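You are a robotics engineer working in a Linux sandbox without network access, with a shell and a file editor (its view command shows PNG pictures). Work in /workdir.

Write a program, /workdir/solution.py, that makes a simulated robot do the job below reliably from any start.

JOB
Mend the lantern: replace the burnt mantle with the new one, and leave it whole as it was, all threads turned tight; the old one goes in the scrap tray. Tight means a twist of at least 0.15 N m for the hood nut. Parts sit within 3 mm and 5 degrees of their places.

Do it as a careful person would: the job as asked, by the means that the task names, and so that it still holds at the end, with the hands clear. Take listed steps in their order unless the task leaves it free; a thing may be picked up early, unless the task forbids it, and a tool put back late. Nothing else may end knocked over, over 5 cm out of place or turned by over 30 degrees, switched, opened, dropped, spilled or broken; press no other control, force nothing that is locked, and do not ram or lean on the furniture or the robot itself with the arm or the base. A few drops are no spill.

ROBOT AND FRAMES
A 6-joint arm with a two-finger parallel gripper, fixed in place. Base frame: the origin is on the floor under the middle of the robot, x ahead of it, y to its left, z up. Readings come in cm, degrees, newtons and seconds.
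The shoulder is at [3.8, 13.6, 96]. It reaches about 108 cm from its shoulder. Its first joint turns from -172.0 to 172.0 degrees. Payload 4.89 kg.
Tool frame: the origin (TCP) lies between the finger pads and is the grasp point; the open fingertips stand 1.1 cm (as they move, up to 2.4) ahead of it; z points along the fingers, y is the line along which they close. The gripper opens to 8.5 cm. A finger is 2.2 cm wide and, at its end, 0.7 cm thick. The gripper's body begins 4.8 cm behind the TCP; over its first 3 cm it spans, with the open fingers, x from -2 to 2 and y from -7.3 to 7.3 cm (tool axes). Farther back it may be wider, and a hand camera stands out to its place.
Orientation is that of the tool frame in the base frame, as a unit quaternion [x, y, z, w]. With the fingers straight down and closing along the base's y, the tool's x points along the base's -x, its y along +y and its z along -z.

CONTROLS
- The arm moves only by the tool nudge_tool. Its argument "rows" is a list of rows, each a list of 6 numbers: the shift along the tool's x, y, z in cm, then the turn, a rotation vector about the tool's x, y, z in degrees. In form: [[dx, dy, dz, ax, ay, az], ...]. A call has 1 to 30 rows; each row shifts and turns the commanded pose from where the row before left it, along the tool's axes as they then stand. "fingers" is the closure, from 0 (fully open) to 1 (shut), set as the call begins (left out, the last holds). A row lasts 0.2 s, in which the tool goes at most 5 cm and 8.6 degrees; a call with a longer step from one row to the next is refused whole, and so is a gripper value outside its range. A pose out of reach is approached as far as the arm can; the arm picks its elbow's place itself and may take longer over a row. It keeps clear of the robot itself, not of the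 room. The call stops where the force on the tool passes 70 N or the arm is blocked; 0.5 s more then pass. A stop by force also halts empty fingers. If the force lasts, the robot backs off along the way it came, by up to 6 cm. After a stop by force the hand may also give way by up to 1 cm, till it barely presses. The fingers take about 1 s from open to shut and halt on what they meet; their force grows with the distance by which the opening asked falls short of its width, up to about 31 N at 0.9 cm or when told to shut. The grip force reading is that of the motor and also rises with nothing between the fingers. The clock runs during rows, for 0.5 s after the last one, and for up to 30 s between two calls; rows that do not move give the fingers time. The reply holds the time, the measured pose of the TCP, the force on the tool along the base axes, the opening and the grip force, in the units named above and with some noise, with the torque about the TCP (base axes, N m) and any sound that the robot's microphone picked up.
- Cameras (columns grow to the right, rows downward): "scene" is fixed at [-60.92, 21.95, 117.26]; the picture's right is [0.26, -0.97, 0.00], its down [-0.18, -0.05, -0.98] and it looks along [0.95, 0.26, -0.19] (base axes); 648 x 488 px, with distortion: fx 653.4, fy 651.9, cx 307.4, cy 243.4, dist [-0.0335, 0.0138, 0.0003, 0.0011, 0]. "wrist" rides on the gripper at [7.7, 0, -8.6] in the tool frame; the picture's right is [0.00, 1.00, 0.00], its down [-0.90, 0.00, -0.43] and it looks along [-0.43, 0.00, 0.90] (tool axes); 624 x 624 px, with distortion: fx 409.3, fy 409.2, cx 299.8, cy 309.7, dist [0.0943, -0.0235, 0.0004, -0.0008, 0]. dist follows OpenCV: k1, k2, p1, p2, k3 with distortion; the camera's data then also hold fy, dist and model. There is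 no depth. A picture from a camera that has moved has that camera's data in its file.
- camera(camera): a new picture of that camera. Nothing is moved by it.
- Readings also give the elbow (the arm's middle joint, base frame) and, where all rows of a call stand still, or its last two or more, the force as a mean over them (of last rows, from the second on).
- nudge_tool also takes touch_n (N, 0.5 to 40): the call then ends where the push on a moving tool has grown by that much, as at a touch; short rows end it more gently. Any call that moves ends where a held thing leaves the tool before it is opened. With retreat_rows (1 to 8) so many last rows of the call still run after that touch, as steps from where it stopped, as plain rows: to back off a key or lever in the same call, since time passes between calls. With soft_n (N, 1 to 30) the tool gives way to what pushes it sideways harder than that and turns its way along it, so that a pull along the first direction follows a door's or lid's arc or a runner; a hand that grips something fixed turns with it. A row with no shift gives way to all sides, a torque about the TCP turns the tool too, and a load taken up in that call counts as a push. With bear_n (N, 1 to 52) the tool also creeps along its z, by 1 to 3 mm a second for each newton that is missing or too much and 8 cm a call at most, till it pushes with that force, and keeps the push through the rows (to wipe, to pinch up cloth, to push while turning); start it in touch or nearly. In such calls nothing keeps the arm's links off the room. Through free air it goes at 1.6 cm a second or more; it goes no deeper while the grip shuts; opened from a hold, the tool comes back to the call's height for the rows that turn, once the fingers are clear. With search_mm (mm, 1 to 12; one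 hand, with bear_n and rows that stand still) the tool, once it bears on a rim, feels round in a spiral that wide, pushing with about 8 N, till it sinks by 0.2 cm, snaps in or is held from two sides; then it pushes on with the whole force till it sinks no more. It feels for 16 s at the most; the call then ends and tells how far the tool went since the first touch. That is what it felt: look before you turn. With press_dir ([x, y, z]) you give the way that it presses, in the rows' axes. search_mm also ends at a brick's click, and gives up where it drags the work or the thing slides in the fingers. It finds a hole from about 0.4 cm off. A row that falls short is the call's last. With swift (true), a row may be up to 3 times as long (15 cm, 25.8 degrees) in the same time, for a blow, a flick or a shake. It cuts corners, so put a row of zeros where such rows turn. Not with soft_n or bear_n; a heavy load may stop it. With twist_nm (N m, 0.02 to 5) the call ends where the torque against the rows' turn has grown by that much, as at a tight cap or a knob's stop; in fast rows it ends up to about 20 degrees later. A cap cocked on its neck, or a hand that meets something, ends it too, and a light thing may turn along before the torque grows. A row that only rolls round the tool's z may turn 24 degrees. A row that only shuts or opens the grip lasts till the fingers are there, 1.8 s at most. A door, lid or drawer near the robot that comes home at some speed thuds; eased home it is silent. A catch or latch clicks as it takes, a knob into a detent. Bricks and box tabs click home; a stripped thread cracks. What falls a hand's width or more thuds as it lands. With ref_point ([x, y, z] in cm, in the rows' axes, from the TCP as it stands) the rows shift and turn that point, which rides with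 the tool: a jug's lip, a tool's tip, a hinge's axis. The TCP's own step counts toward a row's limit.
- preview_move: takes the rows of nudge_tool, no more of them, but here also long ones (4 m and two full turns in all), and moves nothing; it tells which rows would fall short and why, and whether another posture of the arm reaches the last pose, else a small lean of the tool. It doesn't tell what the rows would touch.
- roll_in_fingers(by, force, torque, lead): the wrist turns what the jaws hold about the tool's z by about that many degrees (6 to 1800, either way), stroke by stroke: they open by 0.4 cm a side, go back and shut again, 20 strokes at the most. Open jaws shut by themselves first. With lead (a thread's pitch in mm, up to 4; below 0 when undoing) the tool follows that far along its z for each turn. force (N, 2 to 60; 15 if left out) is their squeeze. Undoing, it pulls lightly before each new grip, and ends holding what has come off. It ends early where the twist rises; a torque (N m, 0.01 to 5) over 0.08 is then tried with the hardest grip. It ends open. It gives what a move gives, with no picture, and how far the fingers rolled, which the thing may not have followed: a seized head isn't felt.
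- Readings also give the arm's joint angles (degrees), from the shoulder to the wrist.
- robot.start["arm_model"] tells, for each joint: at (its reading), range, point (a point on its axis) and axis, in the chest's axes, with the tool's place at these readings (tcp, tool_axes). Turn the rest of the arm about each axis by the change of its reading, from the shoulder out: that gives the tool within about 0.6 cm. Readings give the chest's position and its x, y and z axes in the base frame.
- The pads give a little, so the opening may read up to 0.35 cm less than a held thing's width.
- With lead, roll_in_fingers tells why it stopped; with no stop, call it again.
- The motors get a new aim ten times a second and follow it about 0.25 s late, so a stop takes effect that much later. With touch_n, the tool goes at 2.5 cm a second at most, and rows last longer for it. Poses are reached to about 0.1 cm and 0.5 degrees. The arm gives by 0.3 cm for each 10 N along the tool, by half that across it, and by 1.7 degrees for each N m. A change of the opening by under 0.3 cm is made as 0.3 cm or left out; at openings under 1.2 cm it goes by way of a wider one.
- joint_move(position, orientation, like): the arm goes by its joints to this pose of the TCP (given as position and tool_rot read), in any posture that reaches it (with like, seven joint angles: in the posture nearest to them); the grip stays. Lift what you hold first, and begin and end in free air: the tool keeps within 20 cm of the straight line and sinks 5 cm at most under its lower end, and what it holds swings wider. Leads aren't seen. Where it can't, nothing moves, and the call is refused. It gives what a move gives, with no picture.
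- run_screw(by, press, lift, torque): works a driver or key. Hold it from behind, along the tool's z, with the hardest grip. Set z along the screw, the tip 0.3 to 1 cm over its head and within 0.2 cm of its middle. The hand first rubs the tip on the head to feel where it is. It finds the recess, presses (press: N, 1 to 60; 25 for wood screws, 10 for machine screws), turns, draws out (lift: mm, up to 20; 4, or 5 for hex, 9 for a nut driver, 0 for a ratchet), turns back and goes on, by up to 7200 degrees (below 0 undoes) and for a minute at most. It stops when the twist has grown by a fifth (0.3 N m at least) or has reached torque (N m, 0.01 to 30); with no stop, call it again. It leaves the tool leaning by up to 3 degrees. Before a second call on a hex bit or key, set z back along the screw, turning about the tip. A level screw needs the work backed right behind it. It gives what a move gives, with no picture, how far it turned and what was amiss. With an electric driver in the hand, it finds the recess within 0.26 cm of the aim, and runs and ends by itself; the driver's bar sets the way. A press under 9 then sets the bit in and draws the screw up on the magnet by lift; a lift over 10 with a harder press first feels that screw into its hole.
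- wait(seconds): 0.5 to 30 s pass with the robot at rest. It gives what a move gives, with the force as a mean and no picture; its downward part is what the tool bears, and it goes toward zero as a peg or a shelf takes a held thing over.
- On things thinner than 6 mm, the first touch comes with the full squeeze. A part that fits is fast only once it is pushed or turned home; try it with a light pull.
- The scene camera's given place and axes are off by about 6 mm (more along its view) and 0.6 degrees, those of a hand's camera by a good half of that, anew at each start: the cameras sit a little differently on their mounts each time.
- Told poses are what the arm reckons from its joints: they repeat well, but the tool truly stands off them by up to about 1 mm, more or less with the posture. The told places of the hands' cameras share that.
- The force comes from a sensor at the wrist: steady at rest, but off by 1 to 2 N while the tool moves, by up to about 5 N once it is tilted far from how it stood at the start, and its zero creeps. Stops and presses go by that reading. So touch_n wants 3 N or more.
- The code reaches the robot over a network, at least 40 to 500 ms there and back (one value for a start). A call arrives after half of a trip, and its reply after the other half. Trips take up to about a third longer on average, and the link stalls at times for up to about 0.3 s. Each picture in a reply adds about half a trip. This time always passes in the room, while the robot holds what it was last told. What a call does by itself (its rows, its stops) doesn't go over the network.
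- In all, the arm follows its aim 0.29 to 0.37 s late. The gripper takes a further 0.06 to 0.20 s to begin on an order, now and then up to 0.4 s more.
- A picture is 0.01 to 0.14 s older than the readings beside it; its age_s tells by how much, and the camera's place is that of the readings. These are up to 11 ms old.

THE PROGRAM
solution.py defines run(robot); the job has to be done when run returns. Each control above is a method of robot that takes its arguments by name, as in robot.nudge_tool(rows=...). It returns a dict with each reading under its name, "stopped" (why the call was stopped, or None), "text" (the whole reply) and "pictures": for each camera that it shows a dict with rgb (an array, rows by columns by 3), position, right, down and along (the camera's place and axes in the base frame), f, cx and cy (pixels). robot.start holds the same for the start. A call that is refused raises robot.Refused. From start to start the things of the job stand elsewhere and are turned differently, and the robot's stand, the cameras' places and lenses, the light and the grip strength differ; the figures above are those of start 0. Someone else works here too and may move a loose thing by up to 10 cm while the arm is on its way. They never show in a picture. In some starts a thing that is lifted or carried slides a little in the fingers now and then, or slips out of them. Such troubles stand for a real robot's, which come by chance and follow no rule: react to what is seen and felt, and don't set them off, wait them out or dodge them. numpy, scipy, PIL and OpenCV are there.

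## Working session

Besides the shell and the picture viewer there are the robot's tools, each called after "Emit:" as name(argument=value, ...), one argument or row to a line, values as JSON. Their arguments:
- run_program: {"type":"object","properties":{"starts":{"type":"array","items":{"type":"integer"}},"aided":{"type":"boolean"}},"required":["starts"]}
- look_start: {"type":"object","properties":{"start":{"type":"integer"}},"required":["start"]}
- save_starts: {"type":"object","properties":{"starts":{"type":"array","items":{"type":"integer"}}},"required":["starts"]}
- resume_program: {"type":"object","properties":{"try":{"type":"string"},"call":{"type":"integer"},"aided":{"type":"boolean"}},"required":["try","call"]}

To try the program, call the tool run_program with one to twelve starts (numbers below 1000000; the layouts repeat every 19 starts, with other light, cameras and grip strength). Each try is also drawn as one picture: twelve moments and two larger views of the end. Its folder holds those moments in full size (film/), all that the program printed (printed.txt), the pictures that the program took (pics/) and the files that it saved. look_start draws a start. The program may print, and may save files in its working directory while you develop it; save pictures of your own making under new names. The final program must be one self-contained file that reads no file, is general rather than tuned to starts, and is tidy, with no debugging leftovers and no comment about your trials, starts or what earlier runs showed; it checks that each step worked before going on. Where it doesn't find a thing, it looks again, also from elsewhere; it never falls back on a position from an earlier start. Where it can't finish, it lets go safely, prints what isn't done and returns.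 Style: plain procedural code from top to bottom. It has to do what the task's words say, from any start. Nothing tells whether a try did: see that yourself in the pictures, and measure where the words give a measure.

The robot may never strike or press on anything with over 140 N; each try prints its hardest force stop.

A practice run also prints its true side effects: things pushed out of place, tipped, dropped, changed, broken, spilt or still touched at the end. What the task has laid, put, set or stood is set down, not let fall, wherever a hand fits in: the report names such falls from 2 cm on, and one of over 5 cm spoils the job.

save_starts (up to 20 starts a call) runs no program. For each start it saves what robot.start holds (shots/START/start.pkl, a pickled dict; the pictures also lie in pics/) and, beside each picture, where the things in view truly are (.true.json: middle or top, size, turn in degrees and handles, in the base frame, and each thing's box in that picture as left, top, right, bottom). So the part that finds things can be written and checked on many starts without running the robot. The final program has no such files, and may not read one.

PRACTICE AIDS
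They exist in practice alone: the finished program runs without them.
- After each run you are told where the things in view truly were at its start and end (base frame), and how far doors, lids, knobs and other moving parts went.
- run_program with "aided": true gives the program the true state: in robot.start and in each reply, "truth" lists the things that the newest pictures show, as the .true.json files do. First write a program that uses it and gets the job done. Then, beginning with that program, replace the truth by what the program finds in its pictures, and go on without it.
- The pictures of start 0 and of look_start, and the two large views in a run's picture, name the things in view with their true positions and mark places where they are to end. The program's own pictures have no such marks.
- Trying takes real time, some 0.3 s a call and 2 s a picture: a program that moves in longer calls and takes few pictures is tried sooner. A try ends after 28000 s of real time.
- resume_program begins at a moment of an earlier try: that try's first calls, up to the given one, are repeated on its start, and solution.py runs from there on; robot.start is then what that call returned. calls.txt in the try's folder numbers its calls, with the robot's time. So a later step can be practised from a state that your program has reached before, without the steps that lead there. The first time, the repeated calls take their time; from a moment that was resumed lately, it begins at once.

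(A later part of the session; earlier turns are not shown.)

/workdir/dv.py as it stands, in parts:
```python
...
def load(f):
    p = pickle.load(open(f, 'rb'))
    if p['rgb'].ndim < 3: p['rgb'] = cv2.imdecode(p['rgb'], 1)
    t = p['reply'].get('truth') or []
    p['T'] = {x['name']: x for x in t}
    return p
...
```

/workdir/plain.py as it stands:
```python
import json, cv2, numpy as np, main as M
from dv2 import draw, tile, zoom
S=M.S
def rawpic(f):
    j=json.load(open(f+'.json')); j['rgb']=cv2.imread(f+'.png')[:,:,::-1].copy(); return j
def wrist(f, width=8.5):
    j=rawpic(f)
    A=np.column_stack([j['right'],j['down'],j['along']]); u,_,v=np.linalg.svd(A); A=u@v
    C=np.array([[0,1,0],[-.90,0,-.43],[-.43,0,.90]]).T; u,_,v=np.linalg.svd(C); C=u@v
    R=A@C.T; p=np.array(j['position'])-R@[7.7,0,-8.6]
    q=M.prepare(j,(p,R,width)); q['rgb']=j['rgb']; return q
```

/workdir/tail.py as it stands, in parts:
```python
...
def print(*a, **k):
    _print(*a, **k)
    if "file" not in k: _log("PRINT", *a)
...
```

View /workdir/pics/m.png

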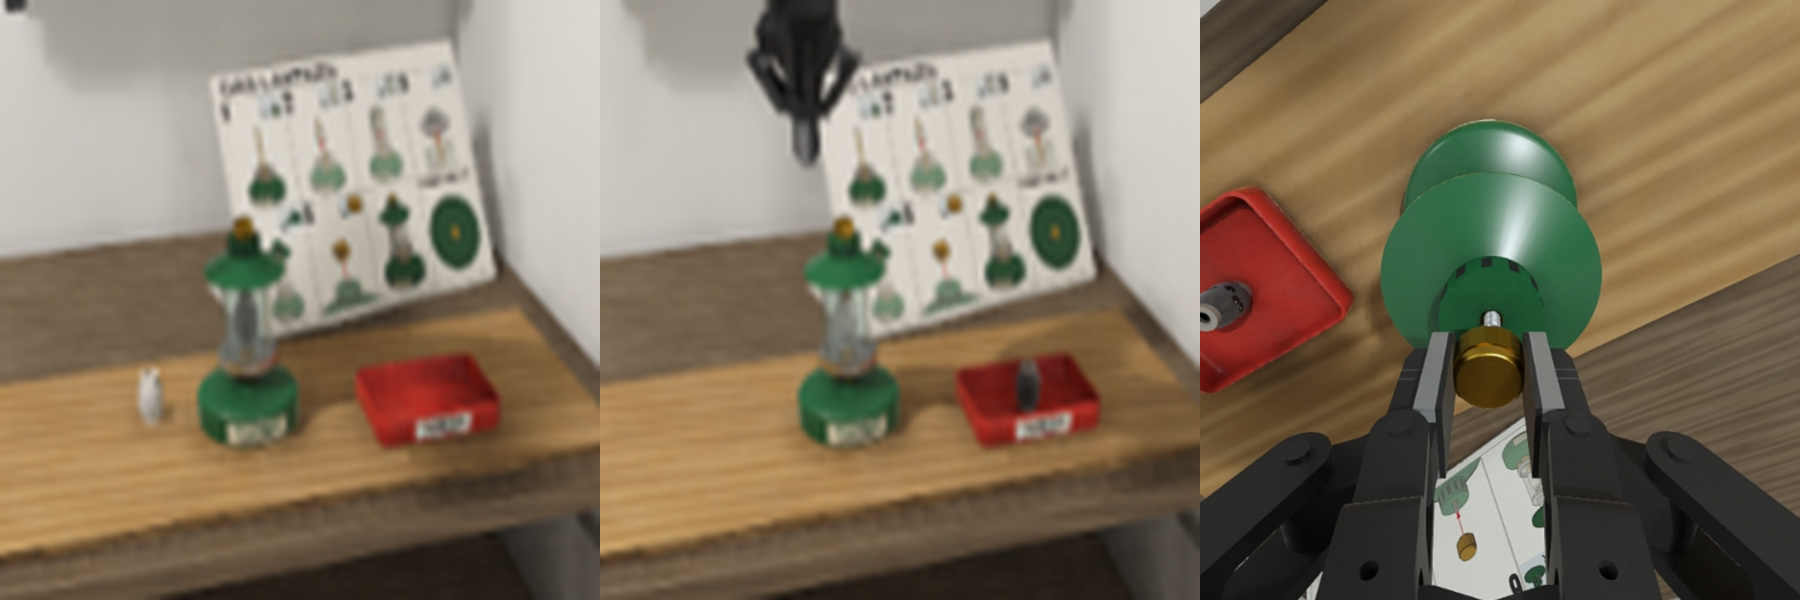

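Emit:
run_program(
  starts=[320,321,322,323,324,325,326,327,328,329,330,331],
)

```text
start 320: the program ran to its end; ended at 686 s after 373 calls; force stops 0; side effects: none; picture: runs/048_start320/film.png
truly, at the start (base frame, cm): new mantle middle [19.6, 67.7, 75.8], turned -175.0 degrees; glass globe middle [43.0, 63.5, 84.1], turned 0.0 degrees; lantern hood middle [43.0, 63.5, 90.3], turned 0.0 degrees; hood nut middle [43.0, 63.5, 92.8], turned 0.0 degrees; burnt mantle middle [43.0, 63.5, 83.6], turned 0.0 degrees; scrap top [65.0, 58.5, 73.9], turned 0.0 degrees; lantern base middle [43.0, 63.5, 83.3], turned 0.0 degrees; scrap tray middle [65.0, 58.5, 75.0], turned 0.0 degrees
truly, at the end (base frame, cm): new mantle middle [42.8, 63.4, 83.6], turned -176.0 degrees; glass globe middle [42.9, 63.4, 84.1], turned -1.0 degrees; lantern hood middle [42.9, 63.5, 90.3], turned -1.0 degrees; hood nut middle [42.9, 63.4, 92.8], turned 103.0 degrees; burnt mantle middle [65.0, 58.5, 76.2], turned 0.0 degrees; scrap top [65.0, 58.5, 73.9], turned 0.0 degrees; lantern base middle [42.9, 63.4, 83.3], turned -1.0 degrees; mending board middle [43.0, 63.5, 72.7], turned 0.0 degrees; scrap tray middle [65.0, 58.5, 75.0], turned 0.0 degrees
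215 s: the hood nut is on the board.
250 s: the hood is on the board.
281 s: the heat cap is on the board.
316 s: the globe is on the board.
360 s: the burnt mantle is in the tray.
429 s: the new mantle is on the rod.
476 s: the globe is on the rod.
515 s: the heat cap is on the rod.
552 s: the hood is on the rod.
The nut is tight with 0.28 N m, -0.01 cm from its first height.
684 s: the hood nut is on the rod.
The lantern is mended.

start 321: the program ran to its end; ended at 667 s after 360 calls; force stops 0; side effects: none; picture: runs/048_start321/film.png
truly, at the start (base frame, cm): new mantle middle [15.1, 65.4, 75.8], turned -147.0 degrees; glass globe middle [43.0, 73.5, 84.1], turned 0.0 degrees; heat cap middle [43.0, 73.5, 88.6], turned 0.0 degrees; lantern hood middle [43.0, 73.5, 90.3], turned 0.0 degrees; hood nut middle [43.0, 73.5, 92.8], turned 0.0 degrees; burnt mantle middle [43.0, 73.5, 83.6], turned 0.0 degrees; scrap top [65.0, 68.5, 73.9], turned 0.0 degrees
truly, at the end (base frame, cm): new mantle middle [43.1, 73.5, 83.6], turned -151.0 degrees; glass globe middle [43.1, 73.5, 84.1], turned 0.0 degrees; heat cap middle [43.0, 73.5, 88.6], turned -6.0 degrees; lantern hood middle [43.1, 73.5, 90.3], turned -2.0 degrees; hood nut middle [43.1, 73.5, 92.8], turned 104.0 degrees; burnt mantle middle [65.2, 68.5, 76.2], turned -1.0 degrees; scrap top [65.0, 68.5, 73.9], turned 0.0 degrees; lantern base middle [43.1, 73.5, 83.3], turned 0.0 degrees; mending board middle [43.0, 73.5, 72.7], turned 0.0 degrees; scrap tray middle [65.0, 68.5, 75.0], turned 0.0 degrees
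219 s: the hood nut is on the board.
249 s: the hood is on the board.
282 s: the heat cap is on the board.
317 s: the globe is on the board.
364 s: the burnt mantle is in the tray.
411 s: the new mantle is on the rod.
456 s: the globe is on the rod.
491 s: the heat cap is on the rod.
528 s: the hood is on the rod.
The nut is tight with 0.30 N m, -0.02 cm from its first height.
666 s: the hood nut is on the rod.
The lantern is mended.

start 322: the program ran to its end; ended at 723 s after 353 calls; force stops 0; side effects: none; picture: runs/048_start322/film.png
truly, at the start (base frame, cm): new mantle middle [7.8, 71.4, 75.8], turned -87.0 degrees; glass globe middle [28.0, 68.5, 84.1], turned 0.0 degrees; heat cap middle [28.0, 68.5, 88.6], turned 0.0 degrees; lantern hood middle [28.0, 68.5, 90.3], turned 0.0 degrees; hood nut middle [28.0, 68.5, 92.8], turned 0.0 degrees; burnt mantle middle [28.0, 68.5, 83.6], turned 0.0 degrees; scrap top [50.0, 63.5, 73.9], turned 0.0 degrees
truly, at the end (base frame, cm): new mantle middle [28.0, 68.4, 83.6], turned -87.0 degrees; glass globe middle [28.0, 68.4, 84.1], turned 0.0 degrees; heat cap middle [28.0, 68.4, 88.6], turned 4.0 degrees; lantern hood middle [28.0, 68.4, 90.3], turned -1.0 degrees; hood nut middle [28.0, 68.5, 92.8], turned -19.0 degrees; burnt mantle middle [50.2, 63.6, 76.2], turned 0.0 degrees; scrap top [50.0, 63.5, 73.9], turned 0.0 degrees; lantern base middle [28.0, 68.5, 83.3], turned 0.0 degrees; mending board middle [28.0, 68.5, 72.7], turned 0.0 degrees; scrap tray middle [50.0, 63.5, 75.0], turned 0.0 degrees
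220 s: the hood nut is on the board.
253 s: the hood is on the board.
287 s: the heat cap is on the board.
329 s: the globe is on the board.
379 s: the burnt mantle is in the tray.
431 s: the new mantle is on the rod.
483 s: the globe is on the rod.
522 s: the heat cap is on the rod.
560 s: the hood is on the rod.
The nut is tight with 0.29 N m, -0.01 cm from its first height.
721 s: the hood nut is on the rod.
The lantern is mended.

start 323: the program ran to its end; ended at 781 s after 417 calls; force stops 0; side effects: none; picture: runs/048_start323/film.png
truly, at the start (base frame, cm): new mantle middle [34.4, 69.2, 75.8], turned -99.0 degrees; glass globe middle [48.0, 68.5, 84.1], turned 0.0 degrees; lantern hood middle [48.0, 68.5, 90.3], turned 0.0 degrees; hood nut middle [48.0, 68.5, 92.8], turned 0.0 degrees; burnt mantle middle [48.0, 68.5, 83.6], turned 0.0 degrees; scrap top [70.0, 63.5, 73.9], turned 0.0 degrees
truly, at the end (base frame, cm): new mantle middle [47.9, 68.5, 83.6], turned -99.0 degrees; glass globe middle [48.0, 68.5, 84.1], turned 0.0 degrees; lantern hood middle [48.0, 68.6, 90.3], turned 0.0 degrees; hood nut middle [48.0, 68.5, 92.8], turned -86.0 degrees; burnt mantle middle [70.0, 63.5, 76.2], turned 0.0 degrees; scrap top [70.0, 63.5, 73.9], turned 0.0 degrees; lantern base middle [48.0, 68.5, 83.3], turned 0.0 degrees; mending board middle [48.0, 68.5, 72.7], turned 0.0 degrees; scrap tray middle [70.0, 63.5, 75.0], turned 0.0 degrees
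212 s: the hood nut is on the board.
244 s: the hood is on the board.
280 s: the heat cap is on the board.
319 s: the globe is on the board.
365 s: the burnt mantle is in the tray.
414 s: the new mantle is on the rod.
462 s: the globe is on the rod.
501 s: the heat cap is on the rod.
539 s: the hood is on the rod.
550 s: starting over with the hood nut: it isn't where it was.
The nut is tight with 0.30 N m, -0.02 cm from its first height.
779 s: the hood nut is on the rod.
The lantern is mended.

start 324: the program ran to its end; ended at 675 s after 361 calls; force stops 0; side effects: none; picture: runs/048_start324/film.png
truly, at the start (base frame, cm): new mantle middle [16.2, 77.5, 75.8], turned -122.0 degrees; glass globe middle [28.0, 73.5, 84.1], turned 0.0 degrees; lantern hood middle [28.0, 73.5, 90.3], turned 0.0 degrees; hood nut middle [28.0, 73.5, 92.8], turned 0.0 degrees; burnt mantle middle [28.0, 73.5, 83.6], turned 0.0 degrees; scrap top [50.0, 68.5, 73.9], turned 0.0 degrees
truly, at the end (base frame, cm): new mantle middle [27.9, 73.4, 83.6], turned -127.0 degrees; glass globe middle [28.0, 73.6, 84.1], turned -1.0 degrees; lantern hood middle [28.0, 73.5, 90.3], turned -2.0 degrees; hood nut middle [27.9, 73.5, 92.8], turned 115.0 degrees; burnt mantle middle [49.9, 68.4, 76.2], turned 0.0 degrees; scrap top [50.0, 68.5, 73.9], turned 0.0 degrees; lantern base middle [27.9, 73.5, 83.3], turned -1.0 degrees; mending board middle [28.0, 73.5, 72.7], turned 0.0 degrees; scrap tray middle [50.0, 68.5, 75.0], turned 0.0 degrees
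225 s: the hood nut is on the board.
259 s: the hood is on the board.
291 s: the heat cap is on the board.
330 s: the globe is on the board.
374 s: the burnt mantle is in the tray.
421 s: the new mantle is on the rod.
466 s: the globe is on the rod.
503 s: the heat cap is on the rod.
536 s: the hood is on the rod.
The nut is tight with 0.28 N m, -0.02 cm from its first height.
674 s: the hood nut is on the rod.
The lantern is mended.

start 325: the program ran to its end; ended at 694 s after 364 calls; force stops 0; side effects: none; picture: runs/048_start325/film.png
truly, at the start (base frame, cm): new mantle middle [17.3, 79.6, 75.8], turned 156.0 degrees; glass globe middle [38.0, 73.5, 84.1], turned 0.0 degrees; heat cap middle [38.0, 73.5, 88.6], turned 0.0 degrees; lantern hood middle [38.0, 73.5, 90.3], turned 0.0 degrees; hood nut middle [38.0, 73.5, 92.8], turned 0.0 degrees; burnt mantle middle [38.0, 73.5, 83.6], turned 0.0 degrees; scrap top [60.0, 68.5, 73.9], turned 0.0 degrees
truly, at the end (base frame, cm): new mantle middle [38.0, 73.5, 83.6], turned 155.0 degrees; glass globe middle [38.0, 73.6, 84.1], turned 2.0 degrees; heat cap middle [38.0, 73.6, 88.6], turned -3.0 degrees; lantern hood middle [38.0, 73.6, 90.3], turned -10.0 degrees; hood nut middle [37.9, 73.5, 92.8], turned 107.0 degrees; burnt mantle middle [59.9, 68.5, 76.2], turned -6.0 degrees; scrap top [60.0, 68.5, 73.9], turned 0.0 degrees; lantern base middle [37.9, 73.5, 83.3], turned 0.0 degrees; mending board middle [38.0, 73.5, 72.7], turned 0.0 degrees; scrap tray middle [60.0, 68.5, 75.0], turned 0.0 degrees
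209 s: the hood nut is on the board.
244 s: the hood is on the board.
279 s: the heat cap is on the board.
320 s: the globe is on the board.
366 s: the burnt mantle is in the tray.
412 s: the new mantle is on the rod.
462 s: the globe is on the rod.
506 s: the heat cap is on the rod.
544 s: the hood is on the rod.
The nut is tight with 0.28 N m, +0.01 cm from its first height.
693 s: the hood nut is on the rod.
The lantern is mended.

start 326: the program ran to its end; ended at 725 s after 366 calls; force stops 0; side effects: none; picture: runs/048_start326/film.png
truly, at the start (base frame, cm): new mantle middle [22.7, 68.8, 75.8], turned -89.0 degrees; glass globe middle [43.0, 78.5, 84.1], turned 0.0 degrees; lantern hood middle [43.0, 78.5, 90.3], turned 0.0 degrees; hood nut middle [43.0, 78.5, 92.8], turned 0.0 degrees; burnt mantle middle [43.0, 78.5, 83.6], turned 0.0 degrees; scrap top [65.0, 73.5, 73.9], turned 0.0 degrees
truly, at the end (base frame, cm): new mantle middle [43.1, 78.6, 83.6], turned -88.0 degrees; glass globe middle [43.1, 78.5, 84.1], turned 1.0 degrees; lantern hood middle [43.1, 78.5, 90.3], turned 0.0 degrees; hood nut middle [43.1, 78.5, 92.8], turned 103.0 degrees; burnt mantle middle [64.9, 73.6, 76.2], turned 0.0 degrees; scrap top [65.0, 73.5, 73.9], turned 0.0 degrees; lantern base middle [43.1, 78.5, 83.3], turned 0.0 degrees; mending board middle [43.0, 78.5, 72.7], turned 0.0 degrees; scrap tray middle [65.0, 73.5, 75.0], turned 0.0 degrees
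215 s: the hood nut is on the board.
248 s: the hood is on the board.
285 s: the heat cap is on the board.
322 s: the globe is on the board.
370 s: the burnt mantle is in the tray.
440 s: the new mantle is on the rod.
491 s: the globe is on the rod.
530 s: the heat cap is on the rod.
567 s: the hood is on the rod.
The nut is tight with 0.31 N m, -0.03 cm from its first height.
723 s: the hood nut is on the rod.
The lantern is mended.

start 327: the program ran to its end; ended at 682 s after 358 calls; force stops 0; side effects: none; picture: runs/048_start327/film.png
truly, at the start (base frame, cm): new mantle middle [27.4, 72.8, 75.8], turned 44.0 degrees; glass globe middle [48.0, 73.5, 84.1], turned 0.0 degrees; lantern hood middle [48.0, 73.5, 90.3], turned 0.0 degrees; hood nut middle [48.0, 73.5, 92.8], turned 0.0 degrees; burnt mantle middle [48.0, 73.5, 83.6], turned 0.0 degrees; scrap top [70.0, 68.5, 73.9], turned 0.0 degrees
truly, at the end (base frame, cm): new mantle middle [48.1, 73.5, 83.6], turned 45.0 degrees; glass globe middle [48.0, 73.5, 84.1], turned 0.0 degrees; lantern hood middle [48.0, 73.6, 90.3], turned 0.0 degrees; hood nut middle [48.0, 73.5, 92.8], turned 104.0 degrees; burnt mantle middle [69.8, 68.5, 76.2], turned 0.0 degrees; scrap top [70.0, 68.5, 73.9], turned 0.0 degrees; lantern base middle [48.0, 73.5, 83.3], turned 0.0 degrees; mending board middle [48.0, 73.5, 72.7], turned 0.0 degrees; scrap tray middle [70.0, 68.5, 75.0], turned 0.0 degrees
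213 s: the hood nut is on the board.
248 s: the hood is on the board.
283 s: the heat cap is on the board.
322 s: the globe is on the board.
370 s: the burnt mantle is in the tray.
420 s: the new mantle is on the rod.
467 s: the globe is on the rod.
505 s: the heat cap is on the rod.
544 s: the hood is on the rod.
The nut is tight with 0.28 N m, +0.01 cm from its first height.
680 s: the hood nut is on the rod.
The lantern is mended.

start 328: the program ran to its end; ended at 710 s after 365 calls; force stops 0; side effects: none; picture: runs/048_start328/film.png
truly, at the start (base frame, cm): new mantle middle [25.4, 70.6, 75.8], turned -54.0 degrees; glass globe middle [43.0, 78.5, 84.1], turned 0.0 degrees; heat cap middle [43.0, 78.5, 88.6], turned 0.0 degrees; lantern hood middle [43.0, 78.5, 90.3], turned 0.0 degrees; hood nut middle [43.0, 78.5, 92.8], turned 0.0 degrees; burnt mantle middle [43.0, 78.5, 83.6], turned 0.0 degrees; scrap top [65.0, 73.5, 73.9], turned 0.0 degrees
truly, at the end (base frame, cm): new mantle middle [42.9, 78.4, 83.6], turned -54.0 degrees; glass globe middle [42.9, 78.3, 84.1], turned 2.0 degrees; heat cap middle [42.9, 78.4, 88.6], turned -3.0 degrees; lantern hood middle [43.0, 78.3, 90.3], turned 0.0 degrees; hood nut middle [43.0, 78.4, 92.8], turned 108.0 degrees; burnt mantle middle [65.2, 73.5, 76.2], turned 0.0 degrees; scrap top [65.0, 73.5, 73.9], turned 0.0 degrees; lantern base middle [43.0, 78.4, 83.3], turned 0.0 degrees; mending board middle [43.0, 78.5, 72.7], turned 0.0 degrees; scrap tray middle [65.0, 73.5, 75.0], turned 0.0 degrees
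212 s: the hood nut is on the board.
244 s: the hood is on the board.
278 s: the heat cap is on the board.
317 s: the globe is on the board.
364 s: the burnt mantle is in the tray.
412 s: the new mantle is on the rod.
457 s: the globe is on the rod.
494 s: the heat cap is on the rod.
500 s: starting over with the hood: it isn't where it was.
568 s: the hood is on the rod.
The nut is tight with 0.28 N m, -0.04 cm from its first height.
709 s: the hood nut is on the rod.
The lantern is mended.

start 329: the program ran to its end; ended at 697 s after 355 calls; force stops 0; side effects: none; picture: runs/048_start329/film.png
truly, at the start (base frame, cm): new mantle middle [35.1, 52.2, 75.8], turned 96.0 degrees; glass globe middle [43.0, 63.5, 84.1], turned 0.0 degrees; heat cap middle [43.0, 63.5, 88.6], turned 0.0 degrees; lantern hood middle [43.0, 63.5, 90.3], turned 0.0 degrees; hood nut middle [43.0, 63.5, 92.8], turned 0.0 degrees; burnt mantle middle [43.0, 63.5, 83.6], turned 0.0 degrees; scrap top [65.0, 58.5, 73.9], turned 0.0 degrees
truly, at the end (base frame, cm): new mantle middle [43.0, 63.5, 83.6], turned 96.0 degrees; glass globe middle [43.1, 63.5, 84.1], turned 2.0 degrees; heat cap middle [43.1, 63.5, 88.6], turned -9.0 degrees; lantern hood middle [43.1, 63.5, 90.3], turned 0.0 degrees; hood nut middle [43.1, 63.5, 92.8], turned 103.0 degrees; burnt mantle middle [65.0, 58.6, 76.2], turned -5.0 degrees; scrap top [65.0, 58.5, 73.9], turned 0.0 degrees; lantern base middle [43.0, 63.5, 83.3], turned 0.0 degrees; mending board middle [43.0, 63.5, 72.7], turned 0.0 degrees; scrap tray middle [65.0, 58.5, 75.0], turned 0.0 degrees
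219 s: the hood nut is on the board.
251 s: the hood is on the board.
284 s: the heat cap is on the board.
323 s: the globe is on the board.
371 s: the burnt mantle is in the tray.
424 s: the new mantle is on the rod.
470 s: the globe is on the rod.
511 s: the heat cap is on the rod.
546 s: the hood is on the rod.
The nut is tight with 0.31 N m, +0.01 cm from its first height.
695 s: the hood nut is on the rod.
The lantern is mended.

start 330: the program ran to its end; ended at 690 s after 355 calls; force stops 0; side effects: none; picture: runs/048_start330/film.png
truly, at the start (base frame, cm): new mantle middle [22.6, 68.6, 75.8], turned 68.0 degrees; glass globe middle [48.0, 68.5, 84.1], turned 0.0 degrees; lantern hood middle [48.0, 68.5, 90.3], turned 0.0 degrees; hood nut middle [48.0, 68.5, 92.8], turned 0.0 degrees; burnt mantle middle [48.0, 68.5, 83.6], turned 0.0 degrees; scrap top [70.0, 63.5, 73.9], turned 0.0 degrees
truly, at the end (base frame, cm): new mantle middle [48.0, 68.6, 83.6], turned 67.0 degrees; glass globe middle [48.0, 68.6, 84.1], turned 0.0 degrees; heat cap middle [47.9, 68.5, 88.6], turned -2.0 degrees; lantern hood middle [47.9, 68.6, 90.3], turned -1.0 degrees; hood nut middle [47.9, 68.6, 92.8], turned 100.0 degrees; burnt mantle middle [70.0, 63.7, 76.2], turned 0.0 degrees; scrap top [70.0, 63.5, 73.9], turned 0.0 degrees; lantern base middle [47.9, 68.6, 83.3], turned -1.0 degrees; mending board middle [48.0, 68.5, 72.7], turned 0.0 degrees; scrap tray middle [70.0, 63.5, 75.0], turned 0.0 degrees
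220 s: the hood nut is on the board.
254 s: the hood is on the board.
289 s: the heat cap is on the board.
328 s: the globe is on the board.
375 s: the burnt mantle is in the tray.
423 s: the new mantle is on the rod.
471 s: the globe is on the rod.
507 s: the heat cap is on the rod.
541 s: the hood is on the rod.
The nut is tight with 0.29 N m, +0.00 cm from its first height.
689 s: the hood nut is on the rod.
The lantern is mended.

start 331: the program ran to its end; ended at 704 s after 408 calls; force stops 0; side effects: none; picture: runs/048_start331/film.png
truly, at the start (base frame, cm): new mantle middle [31.1, 61.8, 75.8], turned 133.0 degrees; glass globe middle [43.0, 58.5, 84.1], turned 0.0 degrees; lantern hood middle [43.0, 58.5, 90.3], turned 0.0 degrees; hood nut middle [43.0, 58.5, 92.8], turned 0.0 degrees; burnt mantle middle [43.0, 58.5, 83.6], turned 0.0 degrees; scrap top [65.0, 53.5, 73.9], turned 0.0 degrees
truly, at the end (base frame, cm): new mantle middle [42.9, 58.7, 83.6], turned 125.0 degrees; glass globe middle [42.9, 58.8, 84.1], turned -6.0 degrees; lantern hood middle [43.0, 58.7, 90.3], turned -6.0 degrees; burnt mantle middle [65.3, 53.2, 76.2], turned 0.0 degrees; scrap top [65.0, 53.5, 73.9], turned 0.0 degrees; lantern base middle [43.0, 58.7, 83.3], turned -6.0 degrees; mending board middle [43.0, 58.5, 72.7], turned 0.0 degrees; scrap tray middle [65.0, 53.5, 75.0], turned 0.0 degrees
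211 s: the hood nut is on the board.
244 s: the hood is on the board.
275 s: the heat cap is on the board.
310 s: the globe is on the board.
358 s: the burnt mantle is in the tray.
455 s: the new mantle is on the rod.
501 s: the globe is on the rod.
538 s: the heat cap is on the rod.
575 s: the hood is on the rod.
The nut is tight with 0.28 N m, +0.01 cm from its first height.
702 s: the hood nut is on the rod.
The lantern is mended.
```

```bash
cd /workdir; cmp main.py solution.py && cmp solution.py runs/048_start331/solution.py && echo same; ls runs/048_start331/film; ls runs/048_start331/pics | grep png | tr '\n' ' '; cat t28.py
```

```text
same
00_0s.png
01_20s.png
02_68s.png
03_89s.png
04_117s.png
05_169s.png
06_216s.png
07_304s.png
08_381s.png
09_472s.png
10_654s.png
11_704s.png
000_scene.png 000_wrist.png 004_scene.png 008_wrist.png 010_wrist.png 013_wrist.png 015_wrist.png 018_wrist.png 029_wrist.png 032_wrist.png 036_wrist.png 041_wrist.png 044_wrist.png 138_wrist.png 143_wrist.png 146_wrist.png 161_wrist.png 165_wrist.png 168_wrist.png 181_wrist.png 185_wrist.png 189_wrist.png 201_wrist.png 205_wrist.png 209_wrist.png 216_wrist.png 224_wrist.png 227_wrist.png 232_wrist.png 235_wrist.png 243_wrist.png 248_wrist.png 256_wrist.png 260_wrist.png 266_wrist.png 270_wrist.png 275_wrist.png 279_wrist.png 286_wrist.png 291_wrist.png 303_wrist.png 307_wrist.png 310_wrist.png 318_wrist.png 329_wrist.png 333_wrist.png 336_wrist.png 342_wrist.png 354_wrist.png 358_wrist.png 361_wrist.png 368_wrist.png 376_wrist.png 380_wrist.png 384_wrist.png 392_wrist.png import cv2,numpy as np,sys
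from plain import *
run=sys.argv[1]
ims=[]
for n in sys.argv[2:]:
    j=rawpic(f'runs/{run}/pics/{n}_wrist'); im=j['rgb'].copy(); cv2.putText(im,n+' '+str(np.round(j['position'])),(5,25),0,0.8,(255,0,255),2); ims.append(cv2.resize(im,(420,420),interpolation=cv2.INTER_AREA))
tile(ims,3)
```

View /workdir/runs/048_start331/film.png

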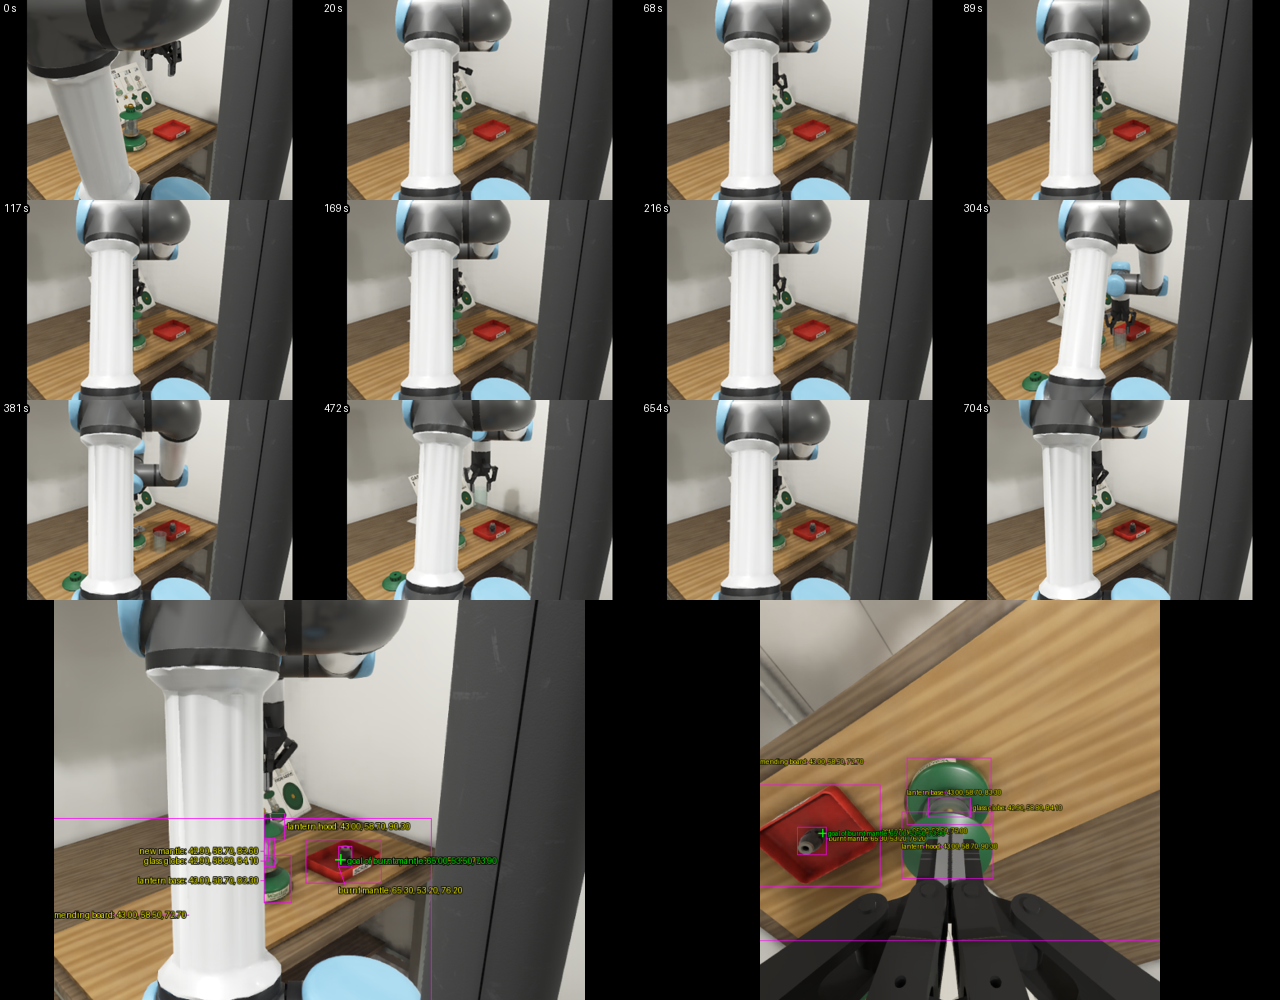

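```bash
cd /workdir; python t28.py 048_start331 013 138 243 256 275 291 318 368 392; cp pics/m.png pics/m331.png; python - <<'EOF'
from PIL import Image
a=Image.open('runs/047_start315/film/00_0s.png'); print(a.size)
import glob
b=Image.open('runs/047_start315/pics/000_scene.png'); print(b.size)
w,h=b.size
b.crop((int(w*0.05),int(h*0.15),int(w*0.55),int(h*0.7))).resize((1300,1075),Image.LANCZOS).save('pics/leaf.png')
EOF
ls pics | head -80 | tr '\n' ' '
```

```text
(640, 400)
(648, 488)
expo.png leaf.png m.png m331.png ov0.png ov1.png ov2.png ov3.png ovw.png 
```

View /workdir/pics/m331.png

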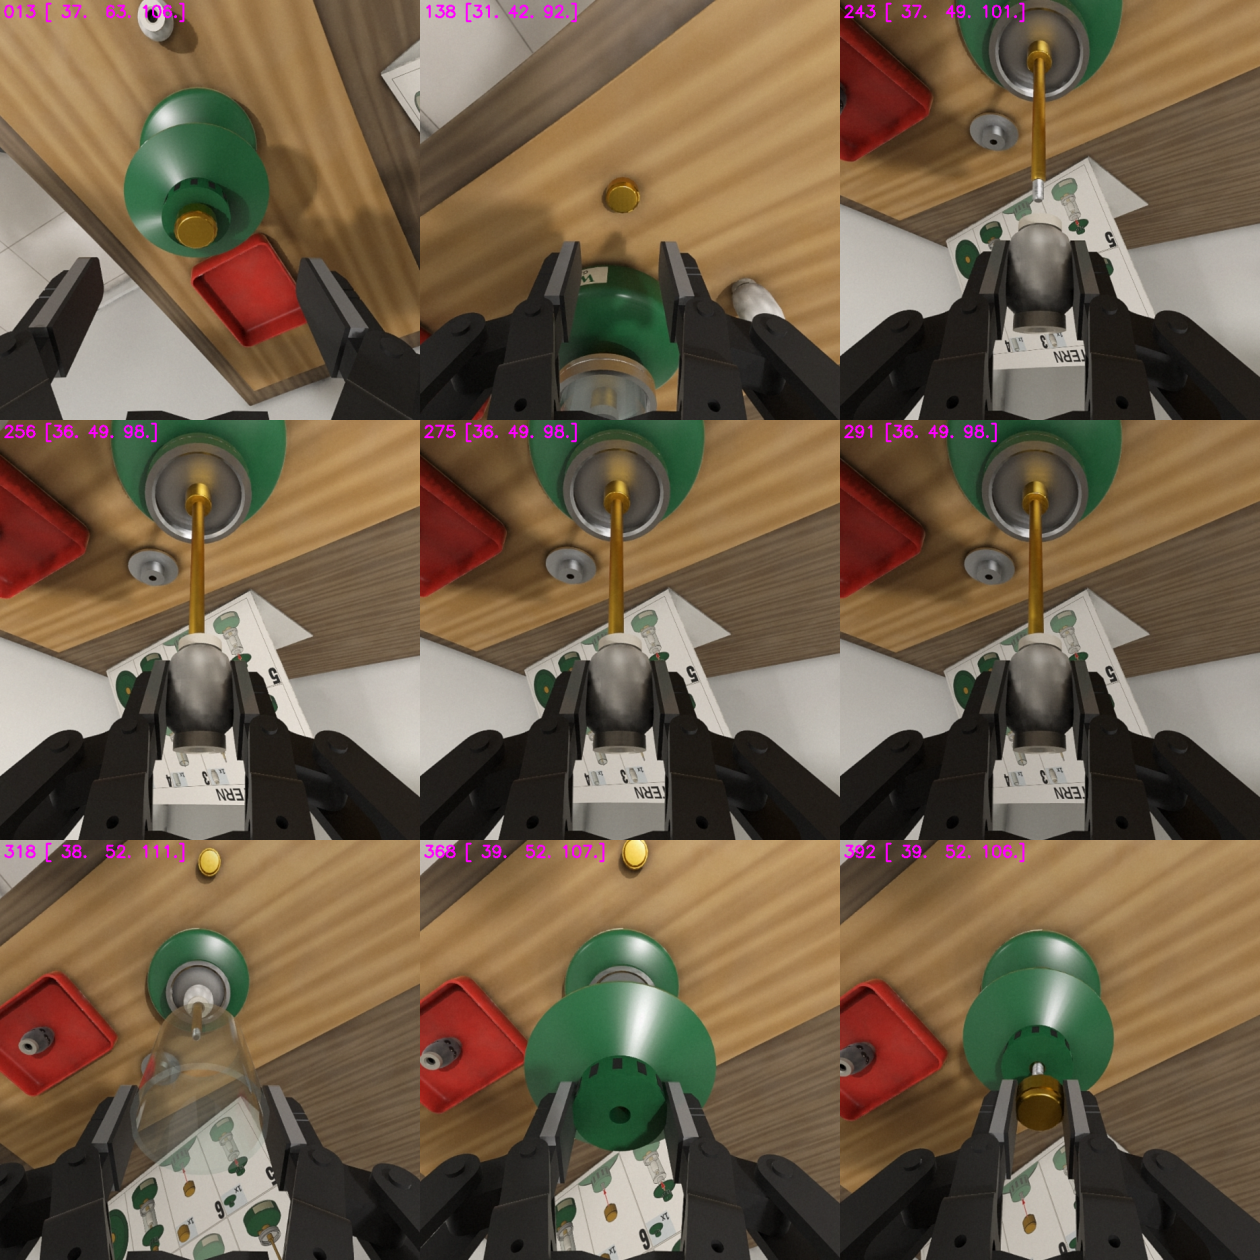

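View /workdir/pics/leaf.png

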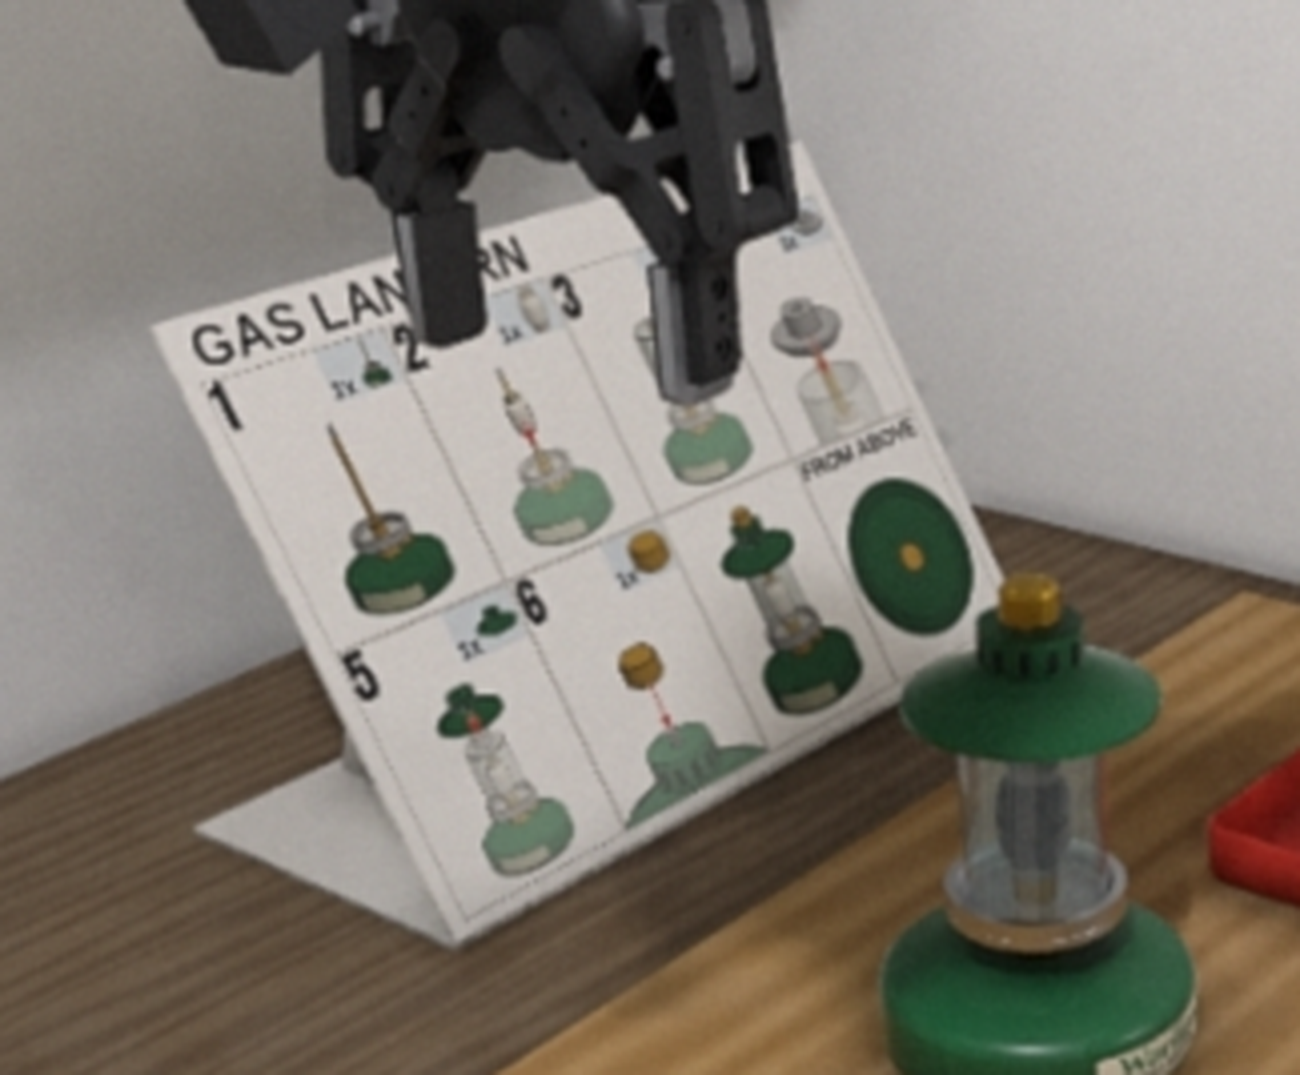

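```bash
cd /workdir; cat > t51.py <<'EOF'
import glob, json, numpy as np, os
for run in sorted(glob.glob('runs/04[78]_start*')):
    rows=[]
    for f in sorted(glob.glob(run+'/pics/*_wrist.json')):
        j=json.load(open(f)); rows.append((os.path.basename(f)[:3],np.array(j['position']),np.array(j['along'])))
    # runs of consecutive looks from nearly the same place with the leaning hand
    best=[]
    cur=[rows[0]]
    for r in rows[1:]:
        if np.linalg.norm((r[1]-cur[-1][1])[:2])<0.9 and r[2]@cur[-1][2]>0.99: cur.append(r)
        else:
            if cur[0][2][2]>-0.7 and cur[0][1][2]>95: best=cur if len(cur)>=len(best) else best
            cur=[r]
    print(run[-3:],len(best),' '.join(f"{p[2]:.1f}" for _,p,_ in best))
    if run.endswith('331'):
        for n,p,a in best: print('    ',n,np.round(p,2),np.round(a,3))
EOF
python t51.py
```

```text
310 2 100.6 99.9
311 6 100.8 94.3 94.3 94.4 93.5 100.1
312 2 100.6 100.0
313 2 100.7 100.0
314 2 100.8 100.0
315 2 100.8 100.0
316 2 100.7 100.0
317 3 100.6 91.7 100.1
318 2 100.8 100.1
319 2 100.6 99.9
320 6 100.6 94.3 94.2 94.3 94.3 100.1
321 2 101.0 100.1
322 2 100.8 100.2
323 2 100.6 99.9
324 2 100.7 100.1
325 2 100.5 99.9
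326 5 100.5 92.5 90.5 90.0 100.0
327 3 100.8 90.8 100.2
328 2 100.6 100.0
329 3 100.7 88.4 100.0
330 2 100.6 100.1
331 11 100.7 99.6 98.3 98.4 98.3 98.3 98.3 98.4 98.4 98.4 100.0
     243 [ 36.64  48.69 100.71] [ 0.46   0.719 -0.521]
     248 [36.51 48.76 99.57] [ 0.46   0.719 -0.52 ]
     256 [36.43 48.76 98.26] [ 0.467  0.715 -0.52 ]
     260 [36.43 48.79 98.4 ] [ 0.458  0.718 -0.524]
     266 [36.35 48.94 98.31] [ 0.468  0.714 -0.521]
     270 [36.4  48.87 98.35] [ 0.462  0.717 -0.522]
     275 [36.4  48.85 98.31] [ 0.464  0.718 -0.518]
     279 [36.36 48.79 98.38] [ 0.458  0.719 -0.523]
     286 [36.36 48.8  98.37] [ 0.466  0.715 -0.522]
     291 [36.25 48.92 98.39] [ 0.462  0.718 -0.521]
     303 [36.32 48.73 99.96] [ 0.468  0.712 -0.523]
```

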